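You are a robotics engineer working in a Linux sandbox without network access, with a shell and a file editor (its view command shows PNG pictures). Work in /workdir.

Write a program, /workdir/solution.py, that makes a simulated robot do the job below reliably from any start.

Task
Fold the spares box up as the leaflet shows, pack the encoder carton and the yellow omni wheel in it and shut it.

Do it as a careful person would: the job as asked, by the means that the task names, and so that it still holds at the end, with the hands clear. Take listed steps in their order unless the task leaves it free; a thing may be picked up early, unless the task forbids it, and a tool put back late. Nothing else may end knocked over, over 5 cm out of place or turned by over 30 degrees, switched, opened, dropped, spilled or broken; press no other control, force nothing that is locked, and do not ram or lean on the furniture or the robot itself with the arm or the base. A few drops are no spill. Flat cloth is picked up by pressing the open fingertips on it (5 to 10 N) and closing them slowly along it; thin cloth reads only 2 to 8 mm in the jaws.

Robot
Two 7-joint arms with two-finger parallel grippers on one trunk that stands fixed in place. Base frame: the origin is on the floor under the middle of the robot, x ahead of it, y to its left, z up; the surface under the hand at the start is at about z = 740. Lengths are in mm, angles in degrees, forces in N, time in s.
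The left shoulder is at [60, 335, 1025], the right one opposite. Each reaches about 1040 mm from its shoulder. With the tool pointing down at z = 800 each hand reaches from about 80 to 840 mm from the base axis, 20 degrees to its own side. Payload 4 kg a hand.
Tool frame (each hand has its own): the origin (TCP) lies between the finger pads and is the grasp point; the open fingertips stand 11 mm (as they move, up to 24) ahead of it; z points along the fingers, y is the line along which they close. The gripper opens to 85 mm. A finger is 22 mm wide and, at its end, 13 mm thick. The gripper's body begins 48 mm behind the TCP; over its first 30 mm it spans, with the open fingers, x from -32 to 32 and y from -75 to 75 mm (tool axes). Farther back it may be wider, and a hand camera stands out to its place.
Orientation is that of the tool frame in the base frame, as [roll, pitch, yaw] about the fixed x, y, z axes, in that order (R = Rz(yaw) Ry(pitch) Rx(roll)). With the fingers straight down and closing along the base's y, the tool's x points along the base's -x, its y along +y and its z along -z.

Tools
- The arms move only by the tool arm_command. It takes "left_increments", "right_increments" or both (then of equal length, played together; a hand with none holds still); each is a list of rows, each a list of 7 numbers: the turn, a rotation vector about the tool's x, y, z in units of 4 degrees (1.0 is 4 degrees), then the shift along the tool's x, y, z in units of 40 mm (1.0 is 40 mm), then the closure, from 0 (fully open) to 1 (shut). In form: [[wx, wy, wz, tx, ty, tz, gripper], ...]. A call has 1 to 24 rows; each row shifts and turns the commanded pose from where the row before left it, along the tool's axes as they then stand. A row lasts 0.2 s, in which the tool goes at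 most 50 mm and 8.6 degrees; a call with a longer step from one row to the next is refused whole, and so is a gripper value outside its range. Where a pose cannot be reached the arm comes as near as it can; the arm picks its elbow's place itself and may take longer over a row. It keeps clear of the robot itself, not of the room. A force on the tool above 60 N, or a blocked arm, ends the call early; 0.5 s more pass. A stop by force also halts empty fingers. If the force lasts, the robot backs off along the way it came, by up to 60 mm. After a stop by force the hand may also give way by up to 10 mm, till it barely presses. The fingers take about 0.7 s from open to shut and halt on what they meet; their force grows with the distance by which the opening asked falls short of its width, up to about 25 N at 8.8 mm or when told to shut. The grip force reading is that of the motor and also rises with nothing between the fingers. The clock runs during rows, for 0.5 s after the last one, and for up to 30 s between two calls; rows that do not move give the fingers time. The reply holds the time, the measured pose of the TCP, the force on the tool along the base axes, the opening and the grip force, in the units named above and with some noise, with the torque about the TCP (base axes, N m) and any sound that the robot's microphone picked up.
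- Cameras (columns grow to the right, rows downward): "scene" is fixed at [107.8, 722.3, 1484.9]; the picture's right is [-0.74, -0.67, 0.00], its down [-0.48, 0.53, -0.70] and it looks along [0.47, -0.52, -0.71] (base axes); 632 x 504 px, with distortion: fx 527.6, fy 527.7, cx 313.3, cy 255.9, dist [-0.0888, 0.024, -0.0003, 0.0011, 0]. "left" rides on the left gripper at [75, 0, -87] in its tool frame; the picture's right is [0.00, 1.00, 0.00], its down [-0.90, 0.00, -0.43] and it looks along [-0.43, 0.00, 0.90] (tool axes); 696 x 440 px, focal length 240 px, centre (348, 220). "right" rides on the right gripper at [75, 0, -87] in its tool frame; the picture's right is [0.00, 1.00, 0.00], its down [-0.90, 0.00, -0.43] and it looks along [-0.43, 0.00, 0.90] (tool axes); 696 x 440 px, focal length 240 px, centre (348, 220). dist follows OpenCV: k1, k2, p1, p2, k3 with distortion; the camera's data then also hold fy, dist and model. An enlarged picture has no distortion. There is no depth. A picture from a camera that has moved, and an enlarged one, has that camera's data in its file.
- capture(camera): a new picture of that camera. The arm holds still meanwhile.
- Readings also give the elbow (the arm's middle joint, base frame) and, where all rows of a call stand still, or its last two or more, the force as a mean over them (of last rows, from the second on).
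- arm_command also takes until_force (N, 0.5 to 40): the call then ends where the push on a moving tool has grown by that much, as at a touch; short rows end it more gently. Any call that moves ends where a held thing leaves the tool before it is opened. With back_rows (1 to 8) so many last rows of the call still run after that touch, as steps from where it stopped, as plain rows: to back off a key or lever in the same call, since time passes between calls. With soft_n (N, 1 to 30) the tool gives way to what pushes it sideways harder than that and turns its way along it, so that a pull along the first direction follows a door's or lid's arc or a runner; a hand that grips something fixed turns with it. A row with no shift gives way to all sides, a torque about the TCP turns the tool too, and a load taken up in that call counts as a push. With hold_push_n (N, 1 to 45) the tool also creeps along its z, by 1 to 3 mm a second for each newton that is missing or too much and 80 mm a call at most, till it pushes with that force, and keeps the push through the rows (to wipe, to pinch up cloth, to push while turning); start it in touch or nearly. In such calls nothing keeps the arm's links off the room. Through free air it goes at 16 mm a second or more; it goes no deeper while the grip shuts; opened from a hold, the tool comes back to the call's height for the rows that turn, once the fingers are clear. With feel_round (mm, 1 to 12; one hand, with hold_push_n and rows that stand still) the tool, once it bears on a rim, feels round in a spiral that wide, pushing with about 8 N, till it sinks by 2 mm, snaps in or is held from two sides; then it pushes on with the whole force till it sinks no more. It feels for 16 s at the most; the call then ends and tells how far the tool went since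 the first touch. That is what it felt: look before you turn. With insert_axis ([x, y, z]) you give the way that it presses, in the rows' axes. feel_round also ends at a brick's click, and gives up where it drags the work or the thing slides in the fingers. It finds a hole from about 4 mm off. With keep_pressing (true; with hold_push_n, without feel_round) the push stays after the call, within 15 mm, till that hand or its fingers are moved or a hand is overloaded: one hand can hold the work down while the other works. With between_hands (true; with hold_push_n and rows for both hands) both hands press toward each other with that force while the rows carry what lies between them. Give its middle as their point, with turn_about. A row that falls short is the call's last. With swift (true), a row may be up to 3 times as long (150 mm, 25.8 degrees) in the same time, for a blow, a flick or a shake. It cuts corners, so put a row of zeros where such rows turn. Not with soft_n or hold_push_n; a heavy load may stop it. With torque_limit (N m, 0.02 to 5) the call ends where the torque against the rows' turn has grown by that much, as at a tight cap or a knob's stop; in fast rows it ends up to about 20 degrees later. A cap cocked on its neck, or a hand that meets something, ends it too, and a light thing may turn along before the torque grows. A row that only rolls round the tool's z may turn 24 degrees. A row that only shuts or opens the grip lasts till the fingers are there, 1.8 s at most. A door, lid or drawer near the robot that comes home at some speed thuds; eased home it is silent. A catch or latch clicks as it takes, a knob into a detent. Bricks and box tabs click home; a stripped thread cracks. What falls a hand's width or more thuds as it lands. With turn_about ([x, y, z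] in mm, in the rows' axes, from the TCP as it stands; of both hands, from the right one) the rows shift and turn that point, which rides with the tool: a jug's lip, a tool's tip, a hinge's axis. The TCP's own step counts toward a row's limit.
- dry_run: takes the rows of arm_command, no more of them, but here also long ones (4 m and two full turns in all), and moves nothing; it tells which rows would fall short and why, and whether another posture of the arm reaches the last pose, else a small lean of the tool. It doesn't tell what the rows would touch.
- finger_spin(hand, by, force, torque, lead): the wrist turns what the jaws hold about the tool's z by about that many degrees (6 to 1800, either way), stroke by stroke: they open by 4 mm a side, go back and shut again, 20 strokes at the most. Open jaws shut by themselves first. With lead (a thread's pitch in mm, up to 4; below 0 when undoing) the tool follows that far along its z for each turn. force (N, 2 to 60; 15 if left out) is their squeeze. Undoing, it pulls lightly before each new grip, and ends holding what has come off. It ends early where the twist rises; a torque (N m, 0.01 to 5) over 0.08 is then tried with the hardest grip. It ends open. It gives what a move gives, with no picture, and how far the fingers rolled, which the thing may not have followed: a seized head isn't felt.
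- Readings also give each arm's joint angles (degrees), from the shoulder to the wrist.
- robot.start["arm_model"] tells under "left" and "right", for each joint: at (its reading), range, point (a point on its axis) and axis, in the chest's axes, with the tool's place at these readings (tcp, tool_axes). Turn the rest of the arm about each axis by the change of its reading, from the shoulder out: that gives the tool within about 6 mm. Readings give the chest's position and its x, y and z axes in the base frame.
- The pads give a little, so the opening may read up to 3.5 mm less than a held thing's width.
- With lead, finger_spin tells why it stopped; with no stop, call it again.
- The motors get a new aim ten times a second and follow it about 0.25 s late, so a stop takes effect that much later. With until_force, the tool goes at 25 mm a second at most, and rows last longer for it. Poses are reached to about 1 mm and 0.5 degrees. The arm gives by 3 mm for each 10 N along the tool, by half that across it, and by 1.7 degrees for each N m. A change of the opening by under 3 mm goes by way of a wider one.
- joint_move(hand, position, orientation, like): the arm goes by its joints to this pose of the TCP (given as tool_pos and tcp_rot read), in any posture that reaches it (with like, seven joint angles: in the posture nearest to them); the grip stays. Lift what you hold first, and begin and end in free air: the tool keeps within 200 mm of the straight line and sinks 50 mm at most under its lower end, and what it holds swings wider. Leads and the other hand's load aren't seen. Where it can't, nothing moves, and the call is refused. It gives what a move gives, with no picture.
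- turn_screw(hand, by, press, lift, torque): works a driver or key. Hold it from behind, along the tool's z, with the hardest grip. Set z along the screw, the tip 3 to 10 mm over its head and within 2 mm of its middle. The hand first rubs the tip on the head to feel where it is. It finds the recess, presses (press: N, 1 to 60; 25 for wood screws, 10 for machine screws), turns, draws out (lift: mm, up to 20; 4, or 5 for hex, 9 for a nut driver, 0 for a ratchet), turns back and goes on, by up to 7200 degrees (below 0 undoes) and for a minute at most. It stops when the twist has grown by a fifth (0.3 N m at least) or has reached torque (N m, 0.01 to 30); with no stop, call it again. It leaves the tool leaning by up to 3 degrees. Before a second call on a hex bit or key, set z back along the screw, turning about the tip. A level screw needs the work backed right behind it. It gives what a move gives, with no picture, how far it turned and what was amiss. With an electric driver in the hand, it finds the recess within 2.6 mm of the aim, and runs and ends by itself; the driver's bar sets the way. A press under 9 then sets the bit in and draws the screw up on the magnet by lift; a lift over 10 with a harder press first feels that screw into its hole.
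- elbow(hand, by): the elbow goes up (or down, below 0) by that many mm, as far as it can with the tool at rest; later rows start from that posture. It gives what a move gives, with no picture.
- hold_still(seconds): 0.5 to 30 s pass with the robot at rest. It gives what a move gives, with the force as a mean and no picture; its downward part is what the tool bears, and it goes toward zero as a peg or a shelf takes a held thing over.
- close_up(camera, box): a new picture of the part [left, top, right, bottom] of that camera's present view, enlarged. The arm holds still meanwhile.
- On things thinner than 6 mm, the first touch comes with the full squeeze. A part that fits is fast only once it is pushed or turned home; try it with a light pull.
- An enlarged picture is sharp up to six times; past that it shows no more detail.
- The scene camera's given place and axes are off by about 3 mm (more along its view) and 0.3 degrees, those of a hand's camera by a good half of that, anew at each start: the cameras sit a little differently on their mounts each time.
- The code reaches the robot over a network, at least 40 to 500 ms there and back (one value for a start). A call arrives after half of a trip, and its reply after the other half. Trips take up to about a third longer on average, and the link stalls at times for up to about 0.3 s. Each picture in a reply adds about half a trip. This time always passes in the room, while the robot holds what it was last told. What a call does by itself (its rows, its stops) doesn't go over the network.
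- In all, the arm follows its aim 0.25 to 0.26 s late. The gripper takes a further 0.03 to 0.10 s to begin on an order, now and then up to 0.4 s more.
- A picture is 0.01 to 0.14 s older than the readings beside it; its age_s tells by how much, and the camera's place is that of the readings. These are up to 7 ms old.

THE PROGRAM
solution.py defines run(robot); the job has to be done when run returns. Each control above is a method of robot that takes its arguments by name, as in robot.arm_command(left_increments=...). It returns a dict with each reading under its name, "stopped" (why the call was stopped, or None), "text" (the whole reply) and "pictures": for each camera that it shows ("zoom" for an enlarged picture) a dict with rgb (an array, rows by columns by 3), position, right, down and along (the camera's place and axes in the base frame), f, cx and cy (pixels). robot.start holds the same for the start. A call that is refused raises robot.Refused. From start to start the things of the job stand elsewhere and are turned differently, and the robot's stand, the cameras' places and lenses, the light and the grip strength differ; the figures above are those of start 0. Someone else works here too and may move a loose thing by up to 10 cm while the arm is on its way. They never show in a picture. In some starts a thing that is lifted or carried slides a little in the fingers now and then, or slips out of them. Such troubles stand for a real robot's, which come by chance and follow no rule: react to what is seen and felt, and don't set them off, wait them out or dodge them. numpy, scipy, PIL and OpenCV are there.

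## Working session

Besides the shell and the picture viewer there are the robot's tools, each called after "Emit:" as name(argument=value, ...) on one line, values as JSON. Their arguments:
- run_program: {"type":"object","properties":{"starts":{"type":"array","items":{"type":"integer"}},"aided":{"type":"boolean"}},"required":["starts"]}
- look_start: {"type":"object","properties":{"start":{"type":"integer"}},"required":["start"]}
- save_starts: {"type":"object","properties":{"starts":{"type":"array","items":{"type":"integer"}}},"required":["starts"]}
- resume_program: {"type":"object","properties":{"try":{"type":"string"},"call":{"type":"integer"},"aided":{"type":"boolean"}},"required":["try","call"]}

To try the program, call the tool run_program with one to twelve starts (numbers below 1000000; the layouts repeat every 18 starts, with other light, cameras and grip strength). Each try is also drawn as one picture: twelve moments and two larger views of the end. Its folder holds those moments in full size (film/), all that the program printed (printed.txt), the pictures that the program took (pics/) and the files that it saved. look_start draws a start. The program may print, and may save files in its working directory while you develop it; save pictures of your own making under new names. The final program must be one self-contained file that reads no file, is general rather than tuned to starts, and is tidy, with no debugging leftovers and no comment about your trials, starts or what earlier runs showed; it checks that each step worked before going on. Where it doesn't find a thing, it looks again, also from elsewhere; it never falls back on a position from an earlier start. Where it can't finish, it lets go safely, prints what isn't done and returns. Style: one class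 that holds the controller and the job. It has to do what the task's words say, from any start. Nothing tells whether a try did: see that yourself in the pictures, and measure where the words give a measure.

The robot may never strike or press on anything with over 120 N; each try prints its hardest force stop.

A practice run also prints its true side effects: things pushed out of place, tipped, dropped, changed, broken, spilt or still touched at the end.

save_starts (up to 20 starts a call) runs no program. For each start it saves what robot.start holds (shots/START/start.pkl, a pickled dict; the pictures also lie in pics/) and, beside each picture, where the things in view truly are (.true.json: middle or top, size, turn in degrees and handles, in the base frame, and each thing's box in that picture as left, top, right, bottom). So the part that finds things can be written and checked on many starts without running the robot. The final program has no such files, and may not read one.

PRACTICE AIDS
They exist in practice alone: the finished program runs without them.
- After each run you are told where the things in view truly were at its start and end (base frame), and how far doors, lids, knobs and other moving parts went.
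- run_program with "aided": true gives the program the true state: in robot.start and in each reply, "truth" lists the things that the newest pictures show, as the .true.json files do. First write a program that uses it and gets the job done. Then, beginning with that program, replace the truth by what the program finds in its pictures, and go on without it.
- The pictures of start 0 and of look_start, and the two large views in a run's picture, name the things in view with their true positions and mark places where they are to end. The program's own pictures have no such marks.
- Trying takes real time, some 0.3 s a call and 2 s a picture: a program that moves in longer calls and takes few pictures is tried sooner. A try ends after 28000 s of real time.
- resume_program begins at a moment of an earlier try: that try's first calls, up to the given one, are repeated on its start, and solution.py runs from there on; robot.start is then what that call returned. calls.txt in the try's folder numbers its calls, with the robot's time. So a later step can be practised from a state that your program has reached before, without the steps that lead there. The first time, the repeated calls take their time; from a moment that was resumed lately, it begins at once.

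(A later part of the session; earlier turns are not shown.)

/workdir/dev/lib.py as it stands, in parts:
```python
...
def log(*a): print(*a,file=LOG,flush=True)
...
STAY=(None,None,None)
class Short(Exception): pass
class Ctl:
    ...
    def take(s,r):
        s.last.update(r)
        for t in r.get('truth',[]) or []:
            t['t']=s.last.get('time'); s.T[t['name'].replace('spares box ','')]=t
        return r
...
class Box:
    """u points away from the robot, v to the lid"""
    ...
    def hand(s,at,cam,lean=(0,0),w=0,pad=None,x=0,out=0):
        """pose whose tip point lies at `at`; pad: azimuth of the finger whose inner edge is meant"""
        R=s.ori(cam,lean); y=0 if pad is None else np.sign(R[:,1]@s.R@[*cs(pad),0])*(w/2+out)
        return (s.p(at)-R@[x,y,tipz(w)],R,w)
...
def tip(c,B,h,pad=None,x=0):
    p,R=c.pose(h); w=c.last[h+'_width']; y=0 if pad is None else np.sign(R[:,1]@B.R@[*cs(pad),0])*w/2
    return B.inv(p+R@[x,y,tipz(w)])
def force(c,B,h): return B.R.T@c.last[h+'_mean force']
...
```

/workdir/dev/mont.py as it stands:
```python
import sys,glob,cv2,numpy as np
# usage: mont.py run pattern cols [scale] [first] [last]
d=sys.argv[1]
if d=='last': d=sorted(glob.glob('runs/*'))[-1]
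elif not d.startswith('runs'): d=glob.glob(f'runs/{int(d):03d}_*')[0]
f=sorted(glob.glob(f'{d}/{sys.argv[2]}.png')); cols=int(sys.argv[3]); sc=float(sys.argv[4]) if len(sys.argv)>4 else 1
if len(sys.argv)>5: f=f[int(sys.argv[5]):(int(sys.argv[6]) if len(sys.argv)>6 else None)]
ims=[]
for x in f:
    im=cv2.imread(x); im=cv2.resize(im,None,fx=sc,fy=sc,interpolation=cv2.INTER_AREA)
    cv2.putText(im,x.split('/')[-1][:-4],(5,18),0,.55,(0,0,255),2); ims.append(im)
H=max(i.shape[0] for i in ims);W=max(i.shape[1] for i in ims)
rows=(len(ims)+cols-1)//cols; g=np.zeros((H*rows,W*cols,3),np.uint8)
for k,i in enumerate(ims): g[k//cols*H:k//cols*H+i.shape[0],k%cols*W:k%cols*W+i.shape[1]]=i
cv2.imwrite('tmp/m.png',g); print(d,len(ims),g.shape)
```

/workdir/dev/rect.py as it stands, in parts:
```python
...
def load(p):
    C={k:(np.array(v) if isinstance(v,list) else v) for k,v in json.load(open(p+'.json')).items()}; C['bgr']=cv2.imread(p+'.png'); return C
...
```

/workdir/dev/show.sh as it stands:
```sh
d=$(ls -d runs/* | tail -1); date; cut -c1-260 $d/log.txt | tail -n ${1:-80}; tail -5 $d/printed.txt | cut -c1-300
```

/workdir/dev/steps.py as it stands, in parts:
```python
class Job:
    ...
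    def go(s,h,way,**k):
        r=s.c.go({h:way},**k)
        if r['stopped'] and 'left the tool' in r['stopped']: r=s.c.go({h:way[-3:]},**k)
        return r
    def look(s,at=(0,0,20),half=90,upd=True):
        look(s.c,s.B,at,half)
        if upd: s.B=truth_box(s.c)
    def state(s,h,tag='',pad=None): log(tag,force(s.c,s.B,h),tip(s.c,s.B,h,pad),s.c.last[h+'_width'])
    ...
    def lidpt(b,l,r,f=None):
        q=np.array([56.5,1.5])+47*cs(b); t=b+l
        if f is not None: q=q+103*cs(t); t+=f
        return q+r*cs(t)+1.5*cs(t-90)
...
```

```bash
cd /workdir; ls runs/037_start15/pics | head -40; python3 dev/mont.py last 'pics/*zoom' 4 0.6 
```

```text
235_zoom.json
235_zoom.png
236_scene.json
236_scene.png
237_zoom.json
237_zoom.png
247_zoom.json
247_zoom.png
251_zoom.json
251_zoom.png
259_zoom.json
259_zoom.png
262_zoom.json
262_zoom.png
266_zoom.json
266_zoom.png
268_zoom.json
268_zoom.png
270_zoom.json
270_zoom.png
273_zoom.json
273_zoom.png
275_zoom.json
275_zoom.png
277_zoom.json
277_zoom.png
279_zoom.json
279_zoom.png
281_zoom.json
281_zoom.png
283_zoom.json
283_zoom.png
285_zoom.json
285_zoom.png
runs/037_start15 16 (1208, 1516, 3)
```

View /workdir/tmp/m.png

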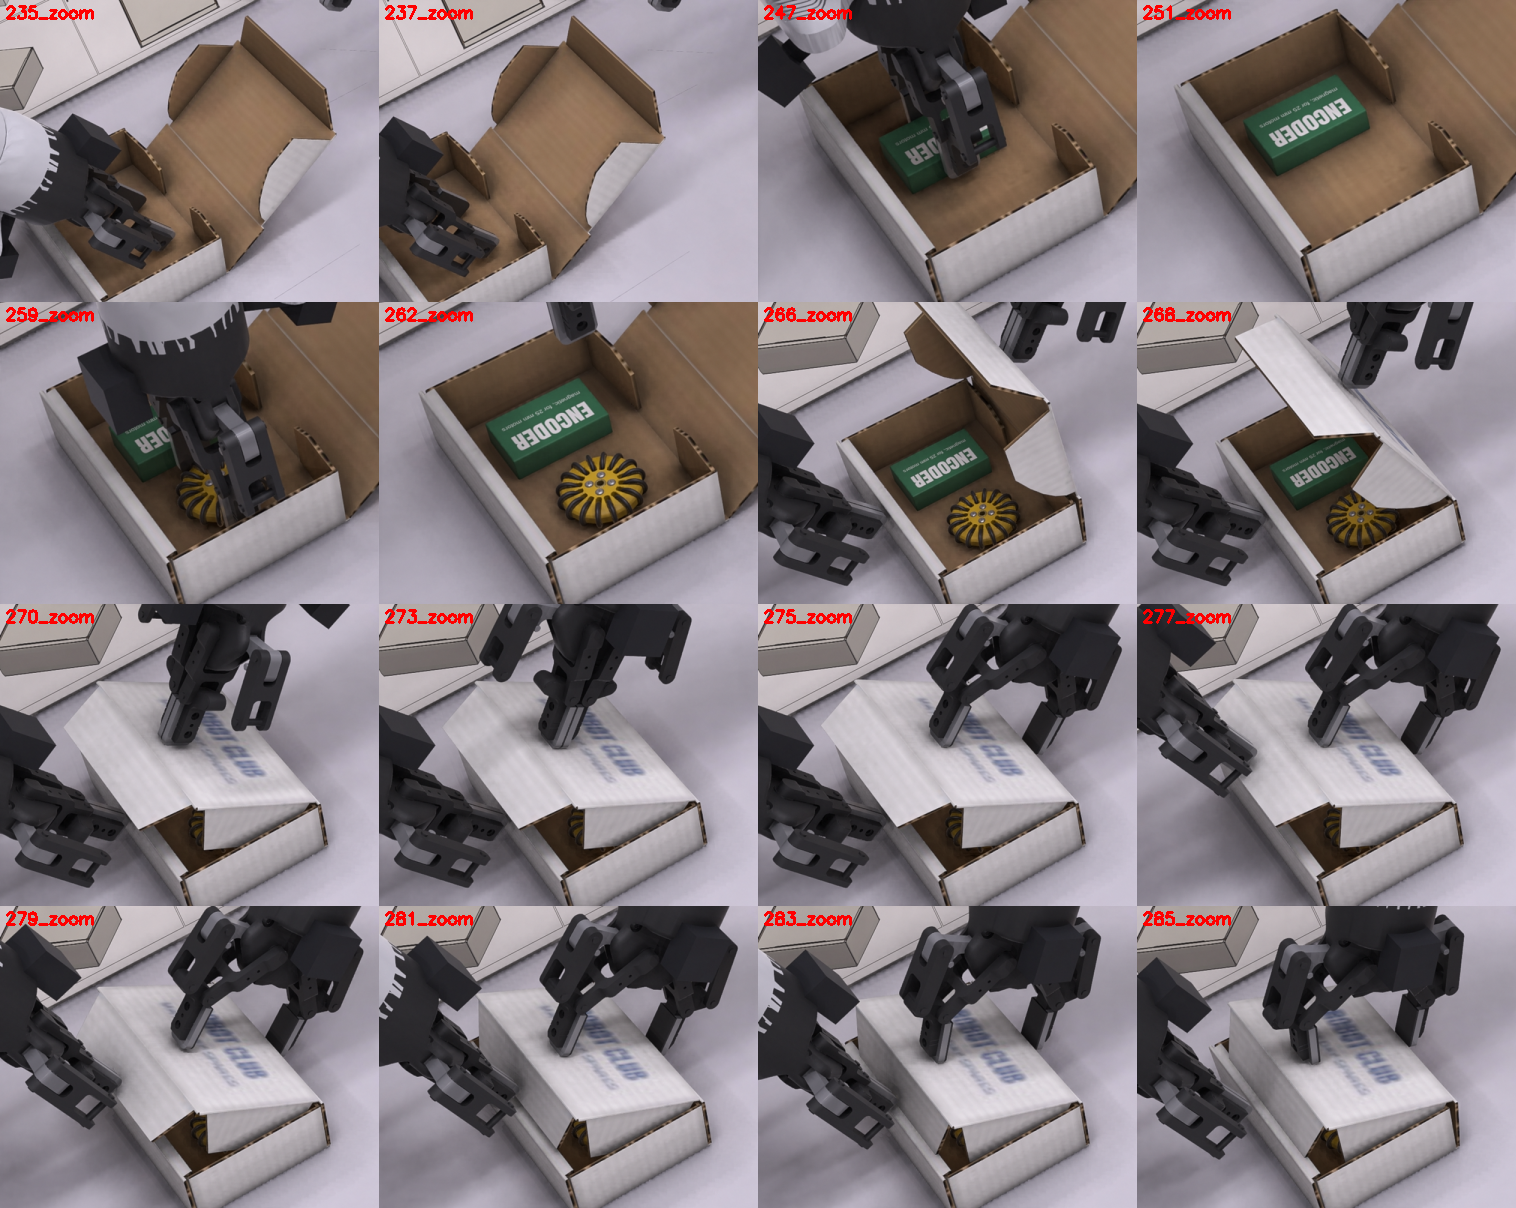

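```bash
cd /workdir; tail -22 runs/037_start15/calls.txt | cut -c1-150
cat > dev/e9.py <<'E'
def run(robot):
    s=Job(robot); c=s.c; h=s.L
    s.B=Box(504,-6,177)
    G=lambda y,z,lean:s.B.hand((0,y,z),-90,(0,-lean),0,x=-11)
    def V(a,zb,r=72):
        p=s.lidpt(90,a,r); d=np.array([58.3,zb])-p
        return s.B.hand((0,58.3,zb),0,(0,np.degrees(np.arctan2(-d[1],d[0]))),np.hypot(*d),90)
    def U(l,f,r=28): return G(*s.lidpt(90,l,r,f),25)
    def stop(tag,way=None,fw=None):
        s.c.go({k:w+[STAY]*2 for k,w in ((h,way or [STAY]),(s.F,fw or [STAY]))},step=20); s.state(h,tag); log('     F',force(s.c,s.B,s.F),tip(s.c,s.B,s.F,x=-11)); s.look((0,0,60),110,upd=False)
        if np.linalg.norm(force(s.c,s.B,h))>25: raise Short()
    c.w[h]=83
    stop('f70',[V(58,38)]*3,[U(58,50),U(58,60),U(59,70)])
    stop('f102',[V(59,38),V(61,38),V(62,38),V(63,38)],[U(60,81),U(61,92),U(62,105),U(63,120)])
    stop('in',[V(66,38),V(70,38),V(74,38)],[G(-36,62,25),G(-38,58,25),G(-40,56.5,25)])
    stop('85',[V(78,36),V(85,33)],[G(-48,58,25),G(-65,62,25)])
    stop('94',[V(90,30),V(95,28)]+[STAY]*8)
    p,R,w=V(95,28)
    s.go(h,[(p+s.B.R@[0,4,15],R,w+6),(p+s.B.R@[0,30,110],R,w+6)],step=10); s.look((0,0,40),110,upd=False)
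    s.go(s.F,[G(-100,130,25)],step=15); s.look((0,0,40),110)
    c.take(robot.hold_still(seconds=10)); s.look((0,0,40),110)
E
cat dev/lib.py dev/steps.py dev/e9.py > solution.py
```

```text
217 384.8 s arm_command
218 387.5 s arm_command
219 390.9 s arm_command
220 391.1 s close_up
221 392.9 s arm_command
222 393.1 s close_up
223 395.2 s arm_command
224 395.4 s close_up
225 399.1 s arm_command
226 399.3 s close_up
227 402.1 s arm_command
228 402.4 s close_up
229 405.4 s arm_command
230 405.6 s close_up
231 407.4 s arm_command
232 407.7 s close_up
233 409.5 s arm_command
234 409.8 s close_up
235 412.2 s arm_command
236 412.4 s close_up
237 414.1 s arm_command
238 414.3 s close_up
```

Emit:
resume_program(try="037_start15", call=230, aided=true)

```text
start 15: the program ran to its end; ended at 438 s after 17 calls; force stops 0; side effects: none; picture: runs/038_start15/film.png
truly, at the start (base frame, mm): spares box middle [464.0, -99.0, 741.0], turned 180.0 degrees; encoder carton middle [416.0, 211.0, 749.0], turned 123.0 degrees; spares box inside top [464.0, -101.0, 743.0], turned 180.0 degrees; yellow omni wheel middle [292.0, -497.0, 748.0], turned 161.0 degrees; spares box left front ear middle [569.0, -17.0, 741.0], turned to -0.0 degrees (shut 90.0, open 0.0); spares box inner wall middle [464.0, 34.0, 741.0], turned to 0.0 degrees (shut 90.0, open 0.0); spares box wall top middle [464.0, 8.0, 741.0], turned to -0.0 degrees (shut 90.0, open 0.0); spares box front wall middle [464.0, -19.0, 741.0], turned to -0.0 degrees (shut 90.0, open 0.0); spares box left side middle [569.0, -99.0, 741.0], turned to -0.0 degrees (shut 90.0, open 0.0); leaflet middle [787.0, -97.0, 873.0], turned -88.0 degrees; spares box right front ear middle [359.0, -17.0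, 741.0], turned to -0.0 degrees (shut 90.0, open 0.0); spares box left back ear middle [569.0, -179.0, 741.0], turned to 0.0 degrees (shut 90.0, open 0.0); spares box right side middle [359.0, -99.0, 741.0], turned to -0.0 degrees (shut 90.0, open 0.0); spares box back wall middle [464.0, -179.0, 741.0], turned to -0.0 degrees (shut 90.0, open 0.0); orange ball middle [456.0, -405.0, 765.0], turned 106.0 degrees; spares box right back ear middle [359.0, -179.0, 741.0], turned to 0.0 degrees (shut 90.0, open 0.0)
truly, at the end (base frame, mm): spares box middle [512.0, 1.0, 741.0], turned 177.0 degrees; spares box inside top [512.0, -1.0, 743.0], turned 177.0 degrees; spares box wall top middle [515.0, 54.0, 789.0], turned to 80.9 degrees (shut 90.0, open 0.0); spares box lid middle [512.0, -6.0, 785.0], turned to 96.1 degrees (shut 90.0, open 0.0); spares box front wall middle [516.0, 58.0, 765.0], turned to 89.5 degrees (shut 90.0, open 0.0); spares box back wall middle [509.0, -57.0, 765.0], turned to 87.6 degrees (shut 90.0, open 0.0); spares box inner wall middle [515.0, 51.0, 766.0], turned to 98.2 degrees (shut 90.0, open 0.0); spares box lid flap middle [515.0, 46.0, 763.0], turned to 83.5 degrees (shut 90.0, open 0.0); spares box right front ear middle [463.0, 57.0, 765.0], turned to 89.6 degrees (shut 90.0, open 0.0); spares box left front ear middle [568.0, 51.0, 765.0], turned to 89.6 degrees (shut 90.0, open 0.0); spares box left back ear middle [564.0, -56.0, 765.0], turned to 89.5 degrees (shut 90.0, open 0.0); spares box right lid wing middle [436.0, 0.0, 768.0], turned to 93.9 degrees (shut 90.0, open 0.0); spares box left lid wing middle [588.0, -9.0, 768.0], turned to 93.4 degrees (shut 90.0, open 0.0); spares box right side middle [431.0, 6.0, 765.0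], turned to 89.9 degrees (shut 90.0, open 0.0); spares box left side middle [593.0, -4.0, 765.0], turned to 89.9 degrees (shut 90.0, open 0.0); leaflet middle [789.0, -98.0, 873.0], turned -89.0 degrees
truly, parts that move: spares box left front ear turns from 90 (shut) to 0 (open) degrees: -0 at the start, -0 to 89.6 on the way, 89.6 at the end; spares box inner wall turns from 90 (shut) to 0 (open) degrees: 0 at the start, 0 to 98.2 on the way, 98.2 at the end; spares box wall top turns from 90 (shut) to 0 (open) degrees: -0 at the start, -0 to 80.9 on the way, 80.9 at the end; spares box front wall turns from 90 (shut) to 0 (open) degrees: -0 at the start, -0 to 89.5 on the way, 89.5 at the end; spares box left side turns from 90 (shut) to 0 (open) degrees: -0 at the start, -0 to 89.9 on the way, 89.9 at the end; spares box right front ear turns from 90 (shut) to 0 (open) degrees: -0 at the start, -0 to 89.6 on the way, 89.6 at the end; spares box left back ear turns from 90 (shut) to 0 (open) degrees: 0 at the start, 0 to 90.1 on the way, 89.5 at the end; spares box right side turns from 90 (shut) to 0 (open) degrees: -0 at the start, -0 to 89.9 on the way, 89.9 at the end
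```

```bash
cd /workdir; sh dev/show.sh 70 | sed -E 's/ (LFE|LS|RFE|RS|FW|LBE|RBE)=(8[5-9]|90)\??//g;s/ (IW|WT)=[0-9]+\??//g'; python3 dev/mont.py last 'pics/*zoom' 4 0.6
```

```text
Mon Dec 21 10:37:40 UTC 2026
f70 [ 0.2  0.3 -0.1] [-0.5 27.5 63. ] 80.3
     F [ 0.1 -0.5  1. ] [  0.8 -54.6  85.7]
    >> 409.7 BW=90 LLW=94 L=60 LF=63 RLW=94 [512.0, -8.0, 741.0] 177.0 0
f102 [-0.3  3.7  0.7] [-0.4 27.9 60. ] 80.3
     F [ 0.2 -3.2  0.8] [  0.1 -36.5  67. ]
    >> 412.5 BW=88 LLW=94 L=65 LF=106 RLW=94 [512.0, -10.0, 741.0] 177.0 0
in [-0.2  2.6  3.3] [-0.  23.7 54.6] 78.4
     F [-0.3 -2.9 -0.2] [  0.1 -41.   55.2]
    >> 415.1 BW=90 LLW=94 L=74 LF=106 RLW=94 [512.0, -8.0, 741.0] 177.0 0
85 [-0.   0.2  0.1] [-0.6 21.7 44.3] 77.0
     F [-0.1 -0.5  0.1] [  0.3 -64.8  62. ]
    >> 417.0 BW=87 LLW=94 L=88 LF=91 RLW=94 [512.0, 1.0, 741.0] 177.0 0
94 [ 0.2 -0.1  2.3] [-0.6 21.1 36.4] 76.2
     F [ 0.1 -0.1 -0.1] [  0.3 -64.9  62. ]
    >> 420.5 BW=88 LLW=94 L=96 LF=84 RLW=94 [512.0, 1.0, 741.0] 177.0 0
    >> 424.0 BW=88 LLW=93 L=96 LF=84 RLW=94 [512.0, 1.0, 741.0] 177.0 0
    >> 426.3 BW=88 LLW=93 L=96 LF=84 RLW=94 [512.0, 1.0, 741.0] 177.0 0
    >> 437.3 BW=88 LLW=93 L=96 LF=84 RLW=94 [512.0, 1.0, 741.0] 177.0 0
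runs/038_start15 9 (906, 1516, 3)
```

View /workdir/tmp/m.png

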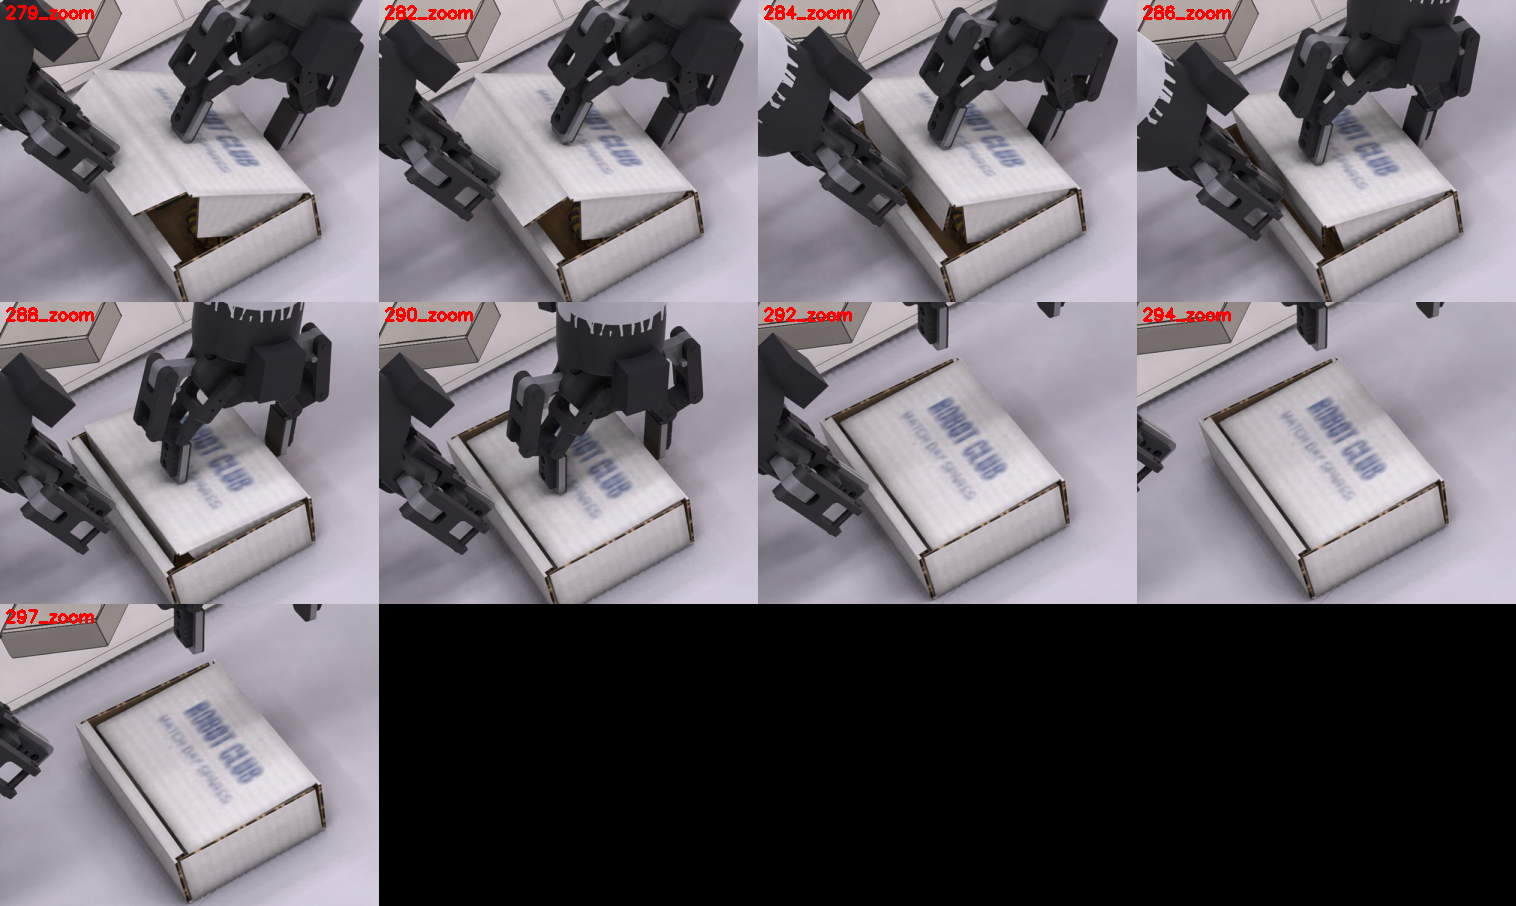

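```bash
cd /workdir
cat dev/mont.py dev/rect.py tmp/lay.py; ls shots/0 shots/0/pics; python3 - <<'E'
import json,glob
for i in range(18):
    T={}
    for f in glob.glob(f'shots/{i}/pics/*.true.json'):
        d=json.load(open(f))
        for t in (d if isinstance(d,list) else d.get('things',d)):
            T[t['name']]=t
    print(i,{k:(v.get('centre') or v.get('top'),v.get('yaw')) for k,v in T.items() if not k.startswith('spares box ')})
E
cat shots/0/pics/*left.json
```

```text
import sys,glob,cv2,numpy as np
# usage: mont.py run pattern cols [scale] [first] [last]
d=sys.argv[1]
if d=='last': d=sorted(glob.glob('runs/*'))[-1]
elif not d.startswith('runs'): d=glob.glob(f'runs/{int(d):03d}_*')[0]
f=sorted(glob.glob(f'{d}/{sys.argv[2]}.png')); cols=int(sys.argv[3]); sc=float(sys.argv[4]) if len(sys.argv)>4 else 1
if len(sys.argv)>5: f=f[int(sys.argv[5]):(int(sys.argv[6]) if len(sys.argv)>6 else None)]
ims=[]
for x in f:
    im=cv2.imread(x); im=cv2.resize(im,None,fx=sc,fy=sc,interpolation=cv2.INTER_AREA)
    cv2.putText(im,x.split('/')[-1][:-4],(5,18),0,.55,(0,0,255),2); ims.append(im)
H=max(i.shape[0] for i in ims);W=max(i.shape[1] for i in ims)
rows=(len(ims)+cols-1)//cols; g=np.zeros((H*rows,W*cols,3),np.uint8)
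for k,i in enumerate(ims): g[k//cols*H:k//cols*H+i.shape[0],k%cols*W:k%cols*W+i.shape[1]]=i
cv2.imwrite('tmp/m.png',g); print(d,len(ims),g.shape)
import json,cv2,numpy as np
def load(p):
    C={k:(np.array(v) if isinstance(v,list) else v) for k,v in json.load(open(p+'.json')).items()}; C['bgr']=cv2.imread(p+'.png'); return C
def rect(C,o,a,b,ra,rb,s):
    A,Bv=np.meshgrid(np.arange(ra[0],ra[1],1/s),np.arange(rb[1],rb[0],-1/s))
    d=np.array(o)+A[...,None]*np.array(a)+Bv[...,None]*np.array(b)-C['position']; z=d@C['along']
    im=cv2.remap(C['bgr'],(C['cx']+C['f']*(d@C['right'])/z-.5).astype('f4'),(C['cy']+C['f']*(d@C['down'])/z-.5).astype('f4'),cv2.INTER_CUBIC)
    return im
def grid(im,ra,rb,s,st=20):
    ov=im.copy()
    for x in range(int(np.ceil(ra[0]/st)*st),ra[1],st):
        u=int((x-ra[0])*s); cv2.line(ov,(u,0),(u,im.shape[0]),(0,255,255),1); cv2.putText(im,str(x),(u-10,12),0,.35,(0,0,255),1)
    for y in range(int(np.ceil(rb[0]/st)*st),rb[1],st):
        v=int((rb[1]-y)*s); cv2.line(ov,(0,v),(im.shape[1],v),(0,255,255),1); cv2.putText(im,str(y),(2,v),0,.35,(0,0,255),1)
    return cv2.addWeighted(ov,.25,im,.75,0)
import json,glob,numpy as np,cv2
def cs(a): return np.array([np.cos(np.radians(a)),np.sin(np.radians(a))])
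half=[(0,-156.5),(76,-156.5),(82.5,-103.5),(84.5,-113.5),(116.5,-113.5),(126.5,-93),(128.5,-53),(128.5,53),(126.5,87),(116.5,107),(83,111),(101,125),(116,152),(116,184),(77.5,198.5),(72,206.5),(60,245),(0,245)]
out=np.array(half+[(-x,y) for x,y in half[::-1]])
tiles=[]
for s in range(18):
    T={}
    for f in glob.glob(f'shots/{s}/pics/*.true.json'):
        for t in json.load(open(f))['things']: T[t['name']]=t
    im=np.full((300,460,3),255,np.uint8); k=1/3.2
    P=lambda p:np.array([230-p[...,1]*k,300-p[...,0]*k]).T.astype(np.int32)
    for x in range(0,1000,100): cv2.line(im,(0,int(300-x*k)),(460,int(300-x*k)),(230,230,230))
    for y in range(-700,800,100): cv2.line(im,(int(230-y*k),0),(int(230-y*k),300),(230,230,230) if y else (150,150,150))
    line=f'{s:2d}'
    for n,t in T.items():
        if n.startswith('spares box ') : continue
        c=np.array(t['centre'][:2]); R=np.array([cs(t['yaw']),cs(t['yaw']+90)])
        q=out if n=='spares box' else np.array([[1,1],[1,-1],[-1,-1],[-1,1]])*np.array(t['size'][:2])/2
        if n=='orange ball': q=q*72/43
        cv2.polylines(im,[P(c+q@R)],True,{'spares box':(0,100,200),'leaflet':(0,0,0),'encoder carton':(0,160,0),'orange ball':(0,0,255)}.get(n,(200,100,0)),1)
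        line+=f" | {n.split()[-1]} {c[0]:.0f},{c[1]:.0f},{t['yaw']:.0f}"
    print(line); cv2.putText(im,str(s),(5,290),0,.7,(0,0,0),2); tiles.append(im)
tiles+=[tiles[0]*0]*2
cv2.imwrite('tmp/m.png',np.vstack([np.hstack(tiles[i:i+4]) for i in range(0,20,4)]))
shots/0:
pics
start.pkl

shots/0/pics:
000_left.json
000_left.png
000_left.true.json
000_right.json
000_right.png
000_right.true.json
000_scene.json
000_scene.png
000_scene.true.json
0 {'spares box': ([445.0, 248.0, 741.0], -153.0), 'encoder carton': ([499.0, 479.0, 749.0], -24.0), 'yellow omni wheel': ([499.0, -100.0, 748.0], -42.0), 'orange ball': ([488.0, -210.0, 765.0], 71.0)}
1 {'spares box': ([527.0, -140.0, 741.0], -26.0), 'encoder carton': ([428.0, 237.0, 749.0], 74.0), 'yellow omni wheel': ([349.0, -251.0, 748.0], 79.0), 'orange ball': ([499.0, -358.0, 765.0], 69.0), 'ball dish': ([499.0, -358.0, 749.0], -114.0)}
2 {'spares box': ([420.0, -173.0, 741.0], -67.0), 'encoder carton': ([452.0, 152.0, 749.0], -175.0), 'yellow omni wheel': ([580.0, -318.0, 748.0], 140.0), 'orange ball': ([602.0, -442.0, 765.0], 96.0), 'ball dish': ([602.0, -442.0, 749.0], -87.0)}
3 {'spares box': ([471.0, 153.0, 741.0], -179.0), 'encoder carton': ([464.0, 374.0, 749.0], -167.0), 'yellow omni wheel': ([336.0, -240.0, 748.0], 156.0), 'leaflet': ([714.0, 240.0, 873.0], -85.0)}
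4 {'spares box': ([522.0, 66.0, 741.0], -26.0), 'encoder carton': ([387.0, 325.0, 749.0], 167.0), 'yellow omni wheel': ([442.0, -159.0, 748.0], 131.0)}
5 {'spares box': ([460.0, -23.0, 741.0], -35.0), 'encoder carton': ([457.0, 270.0, 749.0], -50.0), 'yellow omni wheel': ([368.0, -185.0, 748.0], 44.0), 'orange ball': ([498.0, -363.0, 765.0], 57.0), 'ball dish': ([498.0, -363.0, 749.0], -126.0)}
6 {'spares box': ([569.0, 183.0, 741.0], 179.0), 'encoder carton': ([426.0, 342.0, 749.0], 148.0), 'yellow omni wheel': ([492.0, -217.0, 748.0], -143.0), 'orange ball': ([749.0, -220.0, 765.0], 113.0), 'ball dish': ([749.0, -220.0, 749.0], -70.0)}
7 {'spares box': ([655.0, 59.0, 741.0], 56.0), 'encoder carton': ([481.0, 332.0, 749.0], -78.0), 'yellow omni wheel': ([442.0, -59.0, 748.0], -113.0), 'orange ball': ([631.0, -234.0, 765.0], 126.0)}
8 {'spares box': ([518.0, -120.0, 741.0], -106.0), 'encoder carton': ([397.0, 139.0, 749.0], -121.0), 'yellow omni wheel': ([491.0, -352.0, 748.0], -141.0)}
9 {'spares box': ([458.0, 42.0, 741.0], 43.0), 'encoder carton': ([577.0, 261.0, 749.0], 116.0), 'yellow omni wheel': ([354.0, -183.0, 748.0], 53.0), 'orange ball': ([548.0, -386.0, 765.0], 115.0), 'ball dish': ([548.0, -386.0, 749.0], -68.0)}
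10 {'spares box': ([478.0, 19.0, 741.0], -165.0), 'encoder carton': ([619.0, 439.0, 749.0], 108.0), 'yellow omni wheel': ([452.0, -339.0, 748.0], -55.0), 'orange ball': ([630.0, -300.0, 765.0], 102.0), 'ball dish': ([630.0, -300.0, 749.0], -81.0)}
11 {'spares box': ([634.0, -141.0, 741.0], 171.0), 'encoder carton': ([490.0, 129.0, 749.0], 128.0), 'yellow omni wheel': ([428.0, -453.0, 748.0], -144.0), 'orange ball': ([565.0, -462.0, 765.0], 126.0), 'ball dish': ([565.0, -462.0, 749.0], -57.0)}
12 {'spares box': ([390.0, -86.0, 741.0], -3.0), 'encoder carton': ([376.0, 287.0, 749.0], 90.0), 'yellow omni wheel': ([382.0, -317.0, 748.0], 135.0), 'orange ball': ([497.0, -328.0, 765.0], 92.0), 'ball dish': ([497.0, -328.0, 749.0], -91.0)}
13 {'spares box': ([492.0, 23.0, 741.0], -33.0), 'encoder carton': ([304.0, 183.0, 749.0], -110.0), 'yellow omni wheel': ([310.0, -202.0, 748.0], -61.0), 'orange ball': ([539.0, -219.0, 765.0], 56.0), 'ball dish': ([539.0, -219.0, 749.0], -127.0)}
14 {'spares box': ([403.0, -97.0, 741.0], 48.0), 'encoder carton': ([552.0, 135.0, 749.0], 69.0), 'yellow omni wheel': ([342.0, -320.0, 748.0], -135.0), 'leaflet': ([800.0, 31.0, 873.0], -86.0), 'orange ball': ([669.0, -292.0, 765.0], 64.0), 'ball dish': ([669.0, -292.0, 749.0], -119.0)}
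15 {'spares box': ([464.0, -99.0, 741.0], 180.0), 'encoder carton': ([416.0, 211.0, 749.0], 123.0), 'yellow omni wheel': ([292.0, -497.0, 748.0], 161.0), 'leaflet': ([787.0, -97.0, 873.0], -88.0), 'orange ball': ([456.0, -405.0, 765.0], 106.0)}
16 {'spares box': ([482.0, 30.0, 741.0], 9.0), 'encoder carton': ([577.0, 352.0, 749.0], -125.0), 'yellow omni wheel': ([664.0, -135.0, 748.0], -31.0), 'orange ball': ([670.0, -280.0, 765.0], 106.0), 'ball dish': ([670.0, -280.0, 749.0], -77.0)}
17 {'spares box': ([351.0, -15.0, 741.0], -28.0), 'encoder carton': ([327.0, 329.0, 749.0], 38.0), 'yellow omni wheel': ([371.0, -308.0, 748.0], -48.0), 'orange ball': ([609.0, -373.0, 765.0], 87.0), 'ball dish': ([609.0, -373.0, 749.0], -96.0), 'leaflet': ([767.0, 4.0, 873.0], -90.0)}
{"position": [453.2, 525.8, 1092.5], "right": [-0.0005, 1.0, -0.0002], "down": [0.9025, 0.0005, 0.4307], "along": [0.4307, 0.0001, -0.9025], "f": 239.9, "cx": 348.0, "cy": 220.0, "age_s": 0.047}
```

```bash
cd /workdir; python3 - <<'E'
import cv2,glob,numpy as np
ims=[]
for i in range(18):
    f=glob.glob(f'shots/{i}/pics/*_scene.png')[0]
    im=cv2.resize(cv2.imread(f),None,fx=.5,fy=.5,interpolation=cv2.INTER_AREA); cv2.putText(im,str(i),(5,20),0,.7,(0,0,255),2); ims.append(im)
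cv2.imwrite('tmp/m.png',np.vstack([np.hstack(ims[i:i+6]) for i in (0,6,12)]))
ims=[]
for i in range(0,18,2):
  for h in ('left','right'):
    f=glob.glob(f'shots/{i}/pics/*_{h}.png')[0]
    im=cv2.resize(cv2.imread(f),None,fx=.45,fy=.45,interpolation=cv2.INTER_AREA); cv2.putText(im,str(i)+h,(5,20),0,.7,(0,0,255),2); ims.append(im)
cv2.imwrite('tmp/m2.png',np.vstack([np.hstack(ims[i:i+6]) for i in (0,6,12)]))
E
```

```text
(no output)
```

View /workdir/tmp/m.png

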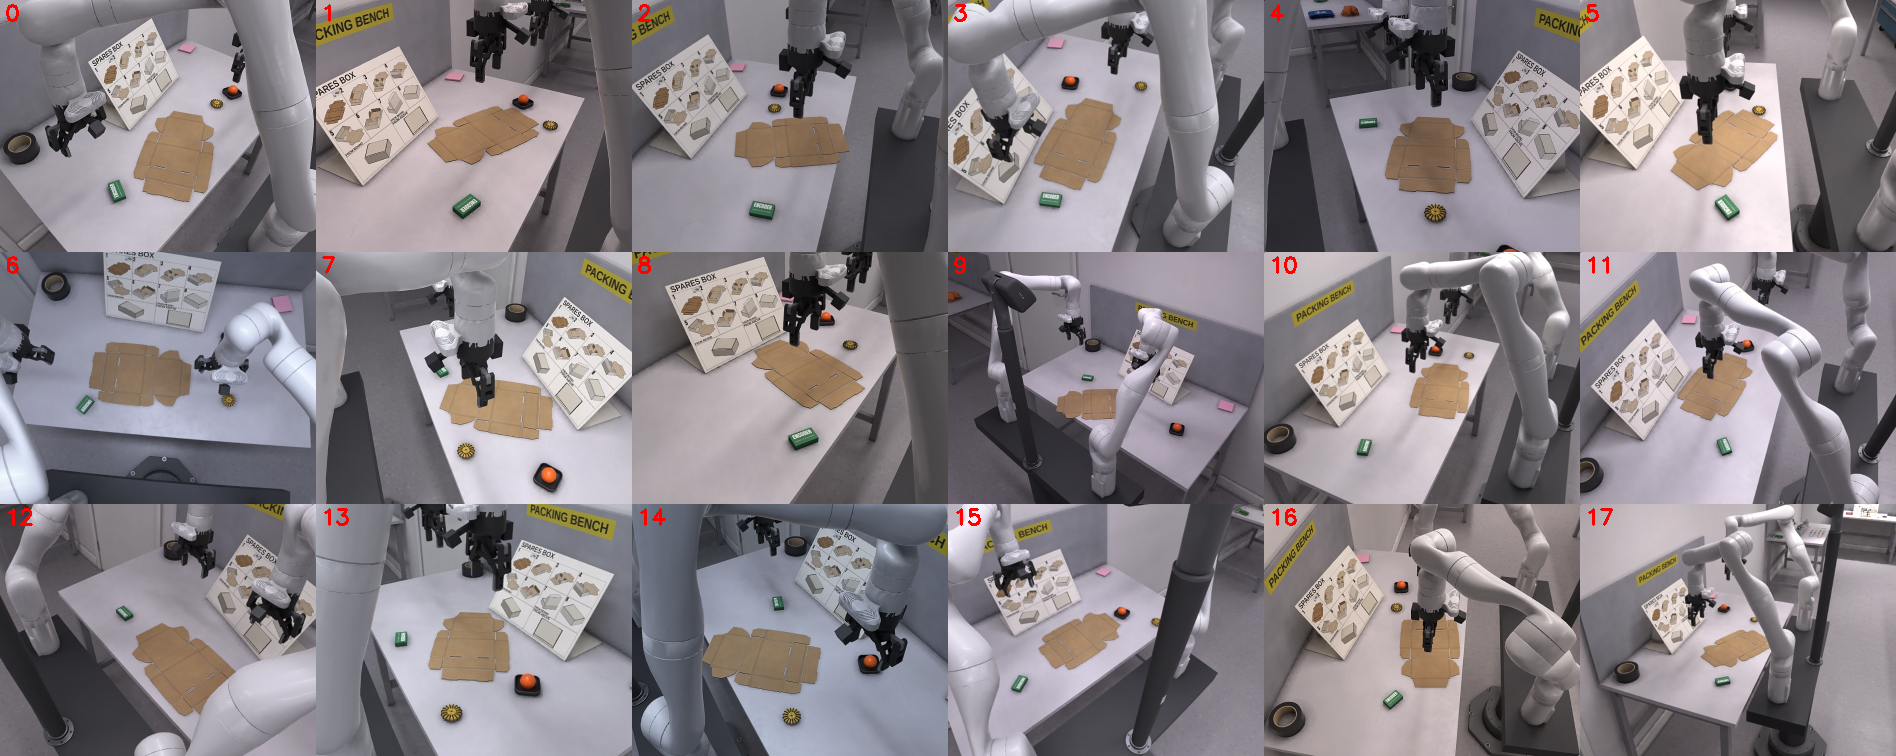

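View /workdir/tmp/m2.png

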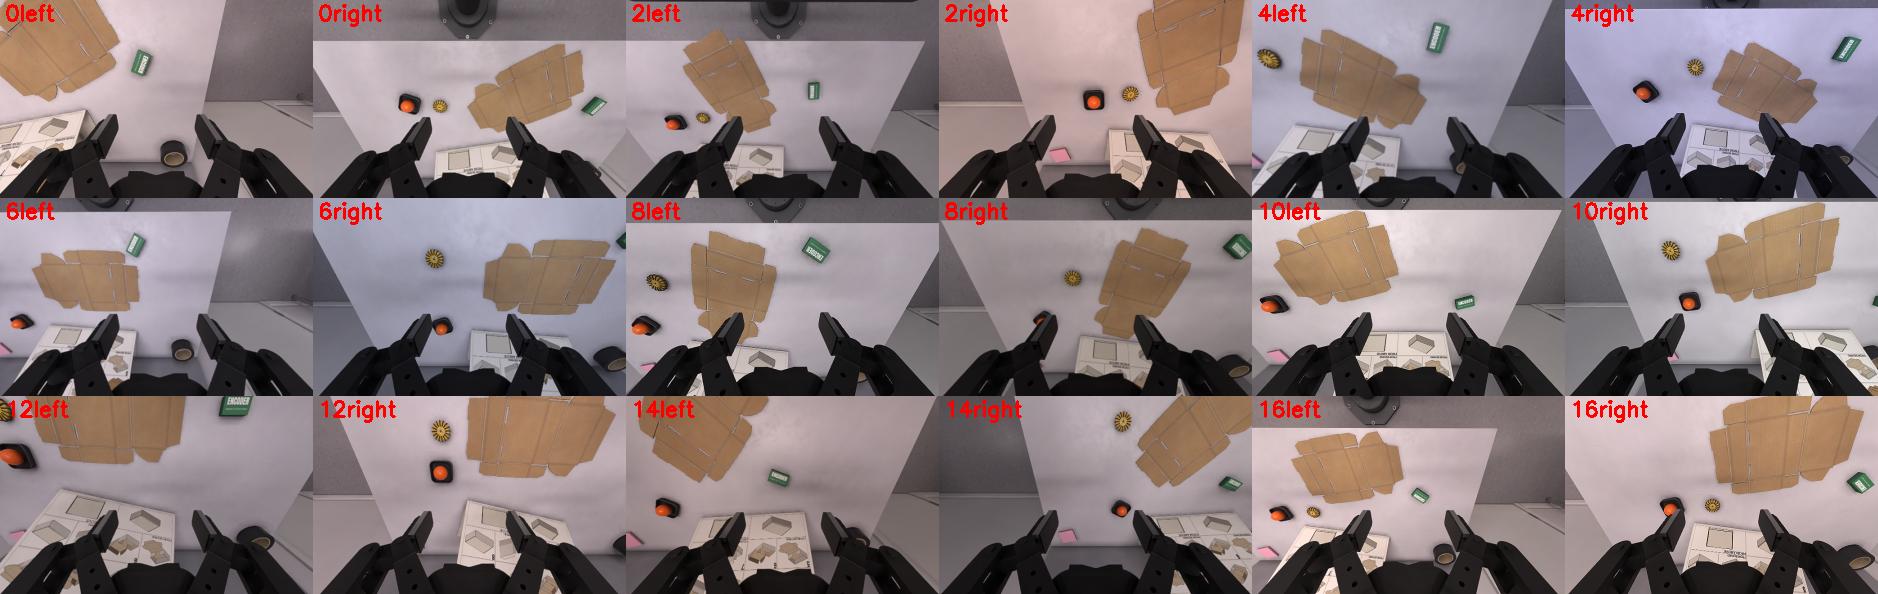

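```bash
cd /workdir; cat dev/e6.py dev/e7.py; head -20 runs/019*/log.txt; head -12 runs/018*/log.txt; python3 - <<'E'
import pickle
for i in range(18):
    s=pickle.load(open(f'shots/{i}/start.pkl','rb'))
    print(i,s['left_tool_pos'],s['left_tcp_rot'],s['left_joint angles'],'|',s['right_tool_pos'],s['right_joint angles'])
print(s.keys()); print(s['arm_model']['left'])
E
```

```text
def run(robot):
    j=Job(robot); c=j.c
    j.B=truth_box(c)
    j.hold(j.L,15,26)
    j.side(-1)
    j.rise(j.F); j.rise(j.L,60)
    j.hold(j.L,-15,26)
    j.side(1,top=158,wait=40)
    j.rise(j.F); j.rise(j.L,60)
    j.hold(j.L,0,48,push=15)
    j.ear(1,-1); j.ear(-1,-1)
    j.rise(j.F,100); j.rise(j.L,100)
    j.hold(j.F,0,-100,push=15)
    j.ear(1,1,top=158); j.ear(-1,1,top=158)
    j.rise(j.F,100); j.rise(j.L,100)
    j.hold(j.L,0,51,w=0,lean=43)
    j.front()
def run(robot):
    j=Job(robot); c=j.c
    j.ear(1,-1); j.ear(-1,-1)
    j.rise(j.F,100); j.rise(j.L,100)
    j.hold(j.F,0,-100,push=15)
    j.ear(1,1,top=158); j.ear(-1,1,top=158)
    j.rise(j.F,100); j.rise(j.L,100)
    j.hold(j.L,0,51,w=0,lean=43)
    j.square(1); j.square(-1)
    j.front()
drag [-2.5  1.5  8.6] [-1.  19.5  2.8] 85.7
dragged [-0.8  4.  11.3] [ 0.2 21.3  2.3] 85.7
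    >> 23.8  [486.0, -10.0, 741.0] 177.0 0
hold [-3.2  3.8 27.5] [ 9.9 38.4  6.8] 46.6
  38 [-8.6 -1.4  1.1] [-115.4  -16.7   23.3] 86.0
  shift -7.777931073404737
    >> 37.8 RS=9 [492.0, -9.0, 741.0] 176.0 0
side36 [-6.3  0.1  0.5] [-119.3  -15.2   22.2] 46.7
top [-4.3  0.2  6.1] [-54.1 -15.2  25.2] 46.7
    >> 46.0 RBE=-12 RFE=-12 RS=140 [493.0, -9.0, 741.0] 176.0 0
    >> 48.7 RBE=-1 RFE=-1 RS=79 [493.0, -9.0, 741.0] 176.0 0
   !! 51.3 ['stopped in row 2 (right hand): the held thing left the tool; the commanded pose is now the measured one']
hold [-3.3  4.1 28.3] [-9.1 38.2  6.8] 46.6
  38 [ 8.6 -2.1  2.6] [114.  -19.   28.1] 85.7
  shift -6.237575719034574
    >> 65.1 LS=14 RBE=-1 RS=79 [489.0, -8.0, 741.0] 177.0 0
side36 [ 4.   0.2 -0.1] [114.7 -15.8  23.6] 45.8
top [5.8 0.2 3. ] [ 54.7 -15.9  26.6] 46.3
    >> 73.4 LBE=-8 LFE=-8 LS=139 RBE=-1 RS=79 [489.0, -8.0, 741.0] 177.0 0
    >> 77.0 LBE=-1 LFE=-1 LS=78 RBE=-1 RS=79 [489.0, -8.0, 741.0] 177.0 0
hold [-2.6  1.3 29.4] [ 1.1 37.7  6.8] 63.4
  push [-13.3  -1.4   8.8] [-125.7  -14.8   -0. ] 85.3
  17 [-9.4 -0.1 -0.6] [-121.9  -15.6   10. ] 85.3
  40 [-8.8 -0.8  1.4] [-115.3  -15.8   24.5] 85.3
side90 [-6.4 -3.9 16.2] [-84.7 -14.8  46. ] 31.3
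top [-2.7 -0.2  4.8] [-52.5 -14.6  24. ] 31.0
    >> 38.6 RBE=-3 RFE=-3 RS=136 [469.0, -100.0, 741.0] 179.0 0
    >> 41.2 RBE=2 RFE=-1 RS=114 [469.0, -100.0, 741.0] 179.0 0
  push [13.6 -0.   1. ] [123.6 -17.5   0.3] 85.7
  17 [12.4 -0.1  0.7] [120.5 -17.8  14.3] 85.7
  40 [ 9.1 -1.6  3.5] [112.3 -17.8  28.6] 85.7
side90 [-0.2  0.1  0.6] [ 76.6 -15.   37. ] 29.4
0 [528.4, 526.4, 1004.4] [180.0, 0.0, -180.0] [2.3, 32.9, 44.0, 76.8, -22.6, 79.1, -138.8] | [376.2, 10.3, 1015.8] [46.6, 22.7, -0.5, 83.5, 0.2, 73.8, 132.9]
1 [453.4, 77.6, 1065.5] [180.0, 0.0, -180.0] [19.6, 23.2, -20.2, 75.2, 7.9, 82.9, 140.7] | [465.1, -349.4, 1026.4] [45.2, 24.0, 69.5, 94.8, -23.0, 77.3, -152.1]
2 [375.2, 28.3, 1055.1] [180.0, 0.0, -179.9] [39.6, 17.9, -5.5, 83.4, 1.7, 78.8, 134.7] | [509.3, -437.8, 1002.3] [19.9, 28.8, 53.0, 87.1, -23.4, 75.8, -144.6]
3 [517.0, 354.8, 1013.3] [180.0, 0.0, 180.0] [31.2, 27.9, 54.1, 86.5, -22.8, 77.3, -155.3] | [376.0, -15.7, 1031.3] [43.9, 19.7, -1.3, 85.1, 0.5, 75.2, 134.8]
4 [483.6, 247.8, 998.7] [180.0, 0.0, -180.0] [-27.1, 30.8, -59.8, 90.6, 27.3, 74.6, 143.4] | [454.4, -69.1, 1036.2] [26.1, 23.7, -11.0, 78.6, 4.4, 78.0, 142.8]
5 [492.8, 229.2, 1013.5] [180.0, 0.0, 180.0] [-10.4, 24.0, -34.7, 86.8, 14.0, 73.6, 154.1] | [500.8, -211.1, 979.0] [-16.1, 31.7, -49.5, 88.4, 24.9, 71.5, 142.8]
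6 [498.4, 416.1, 1076.0] [-180.0, 0.0, 180.0] [25.9, 24.8, 58.6, 79.7, -21.1, 87.0, -148.6] | [531.7, -112.8, 1002.0] [6.2, 34.6, -33.7, 72.4, 18.8, 78.3, 141.1]
7 [554.8, 325.1, 973.5] [-180.0, 0.0, 180.0] [-33.9, 44.9, -67.6, 80.8, 41.3, 81.2, 146.5] | [448.3, -102.4, 1072.1] [11.7, 21.6, -27.9, 77.5, 10.0, 83.3, 140.9]
8 [457.8, 43.8, 990.2] [180.0, 0.0, -179.9] [23.3, 28.7, -19.8, 80.8, 9.9, 72.2, 136.1] | [467.7, -277.3, 1010.4] [-39.9, 40.0, -83.3, 92.8, 40.0, 83.5, 133.2]
9 [481.5, 251.6, 1052.5] [180.0, 0.0, 180.0] [-14.9, 20.5, -36.3, 84.4, 12.2, 79.0, 158.0] | [507.9, -193.6, 1004.3] [-13.0, 31.7, -49.4, 83.0, 24.2, 76.3, 142.2]
10 [494.8, 225.0, 1028.5] [180.0, 0.0, -179.9] [-7.0, 22.9, -30.3, 84.4, 11.7, 75.8, 155.8] | [512.7, -180.1, 1025.3] [-9.7, 31.2, -47.3, 78.5, 22.8, 79.9, 142.7]
11 [542.3, 36.7, 1078.9] [-180.0, 0.0, -180.0] [24.4, 37.7, -16.6, 48.1, 10.1, 95.2, 143.2] | [479.0, -405.2, 1040.2] [28.4, 21.9, 56.0, 89.1, -18.4, 78.7, -150.7]
12 [536.6, 87.3, 1003.8] [-180.0, 0.0, -179.9] [12.5, 35.5, -27.3, 68.6, 15.7, 79.5, 141.7] | [489.5, -236.3, 1013.4] [-25.6, 31.4, -61.1, 87.4, 27.9, 77.7, 142.0]
13 [481.8, 251.5, 1048.3] [179.9, 0.0, -180.0] [-27.1, 26.9, -58.6, 84.5, 23.1, 81.5, 147.8] | [431.5, -158.5, 1071.9] [-7.1, 18.6, -44.1, 84.9, 13.0, 81.7, 142.6]
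14 [522.5, 149.2, 1016.3] [180.0, 0.0, -180.0] [4.8, 29.8, -27.7, 75.8, 13.7, 77.7, 147.7] | [477.4, -406.3, 1070.3] [29.1, 21.0, 57.8, 84.9, -17.8, 83.7, -151.2]
15 [541.1, 50.9, 1077.0] [-180.0, 0.0, -180.0] [22.8, 36.3, -16.7, 51.1, 9.8, 93.7, 144.2] | [307.9, -736.1, 1008.2] [-41.6, 25.4, 26.6, 82.9, -11.5, 74.4, -111.0]
16 [452.6, 301.5, 1070.3] [180.0, 0.1, -179.9] [-45.8, 39.5, -93.1, 87.4, 39.5, 94.0, 135.0] | [533.7, -101.4, 995.0] [8.9, 35.2, -30.9, 71.8, 17.7, 77.5, 141.2]
17 [504.7, 202.0, 980.6] [180.0, 0.0, 180.0] [-6.3, 28.1, -34.2, 87.3, 16.4, 69.7, 149.4] | [522.9, -288.3, 1029.0] [-29.1, 33.5, -59.3, 80.3, 28.6, 82.0, 150.3]
dict_keys(['stopped', 'text', 'time', 'left_tool_pos', 'left_tcp_rot', 'left_wrist_force', 'left_wrist_torque', 'left_width', 'left_grasp_force', 'left_joint angles', 'left_elbow', 'right_tool_pos', 'right_tcp_rot', 'right_wrist_force', 'right_wrist_torque', 'right_width', 'right_grasp_force', 'right_joint angles', 'right_elbow', 'chest position', 'chest axes', 'pictures', 'arm_model'])
{'at': [-6.25, 28.13, -34.22, 87.28, 16.42, 69.65, 149.45], 'range': [[-175.0, 175.0], [-126.0, 126.0], [-175.0, 175.0], [2.0, 145.0], [-175.0, 175.0], [-117.0, 117.0], [-175.0, 175.0]], 'point': [[60.0, 330.0, -128.4], [59.4, 335.3, 0.0], [157.3, 352.5, 185.5], [253.3, 357.7, 372.8], [419.1, 252.8, 302.0], [504.5, 202.2, 265.2], [504.5, 202.0, 97.8]], 'axis': [[0.0, 0.0, -1.0], [-0.1089, 0.994, 0.0], [0.4686, 0.0514, 0.8819], [0.4029, 0.876, -0.2651], [0.8076, -0.4766, -0.3475], [0.5082, 0.8612, 0.0], [0.0002, -0.0001, -1.0]], 'slides': [False, False, False, False, False, False, False], 'tcp': [504.5, 202.0, -44.3], 'tool_axes': [[-1.0, -0.0001, -0.0002], [-0.0001, 1.0, -0.0001], [0.0002, -0.0001, -1.0]]}
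```

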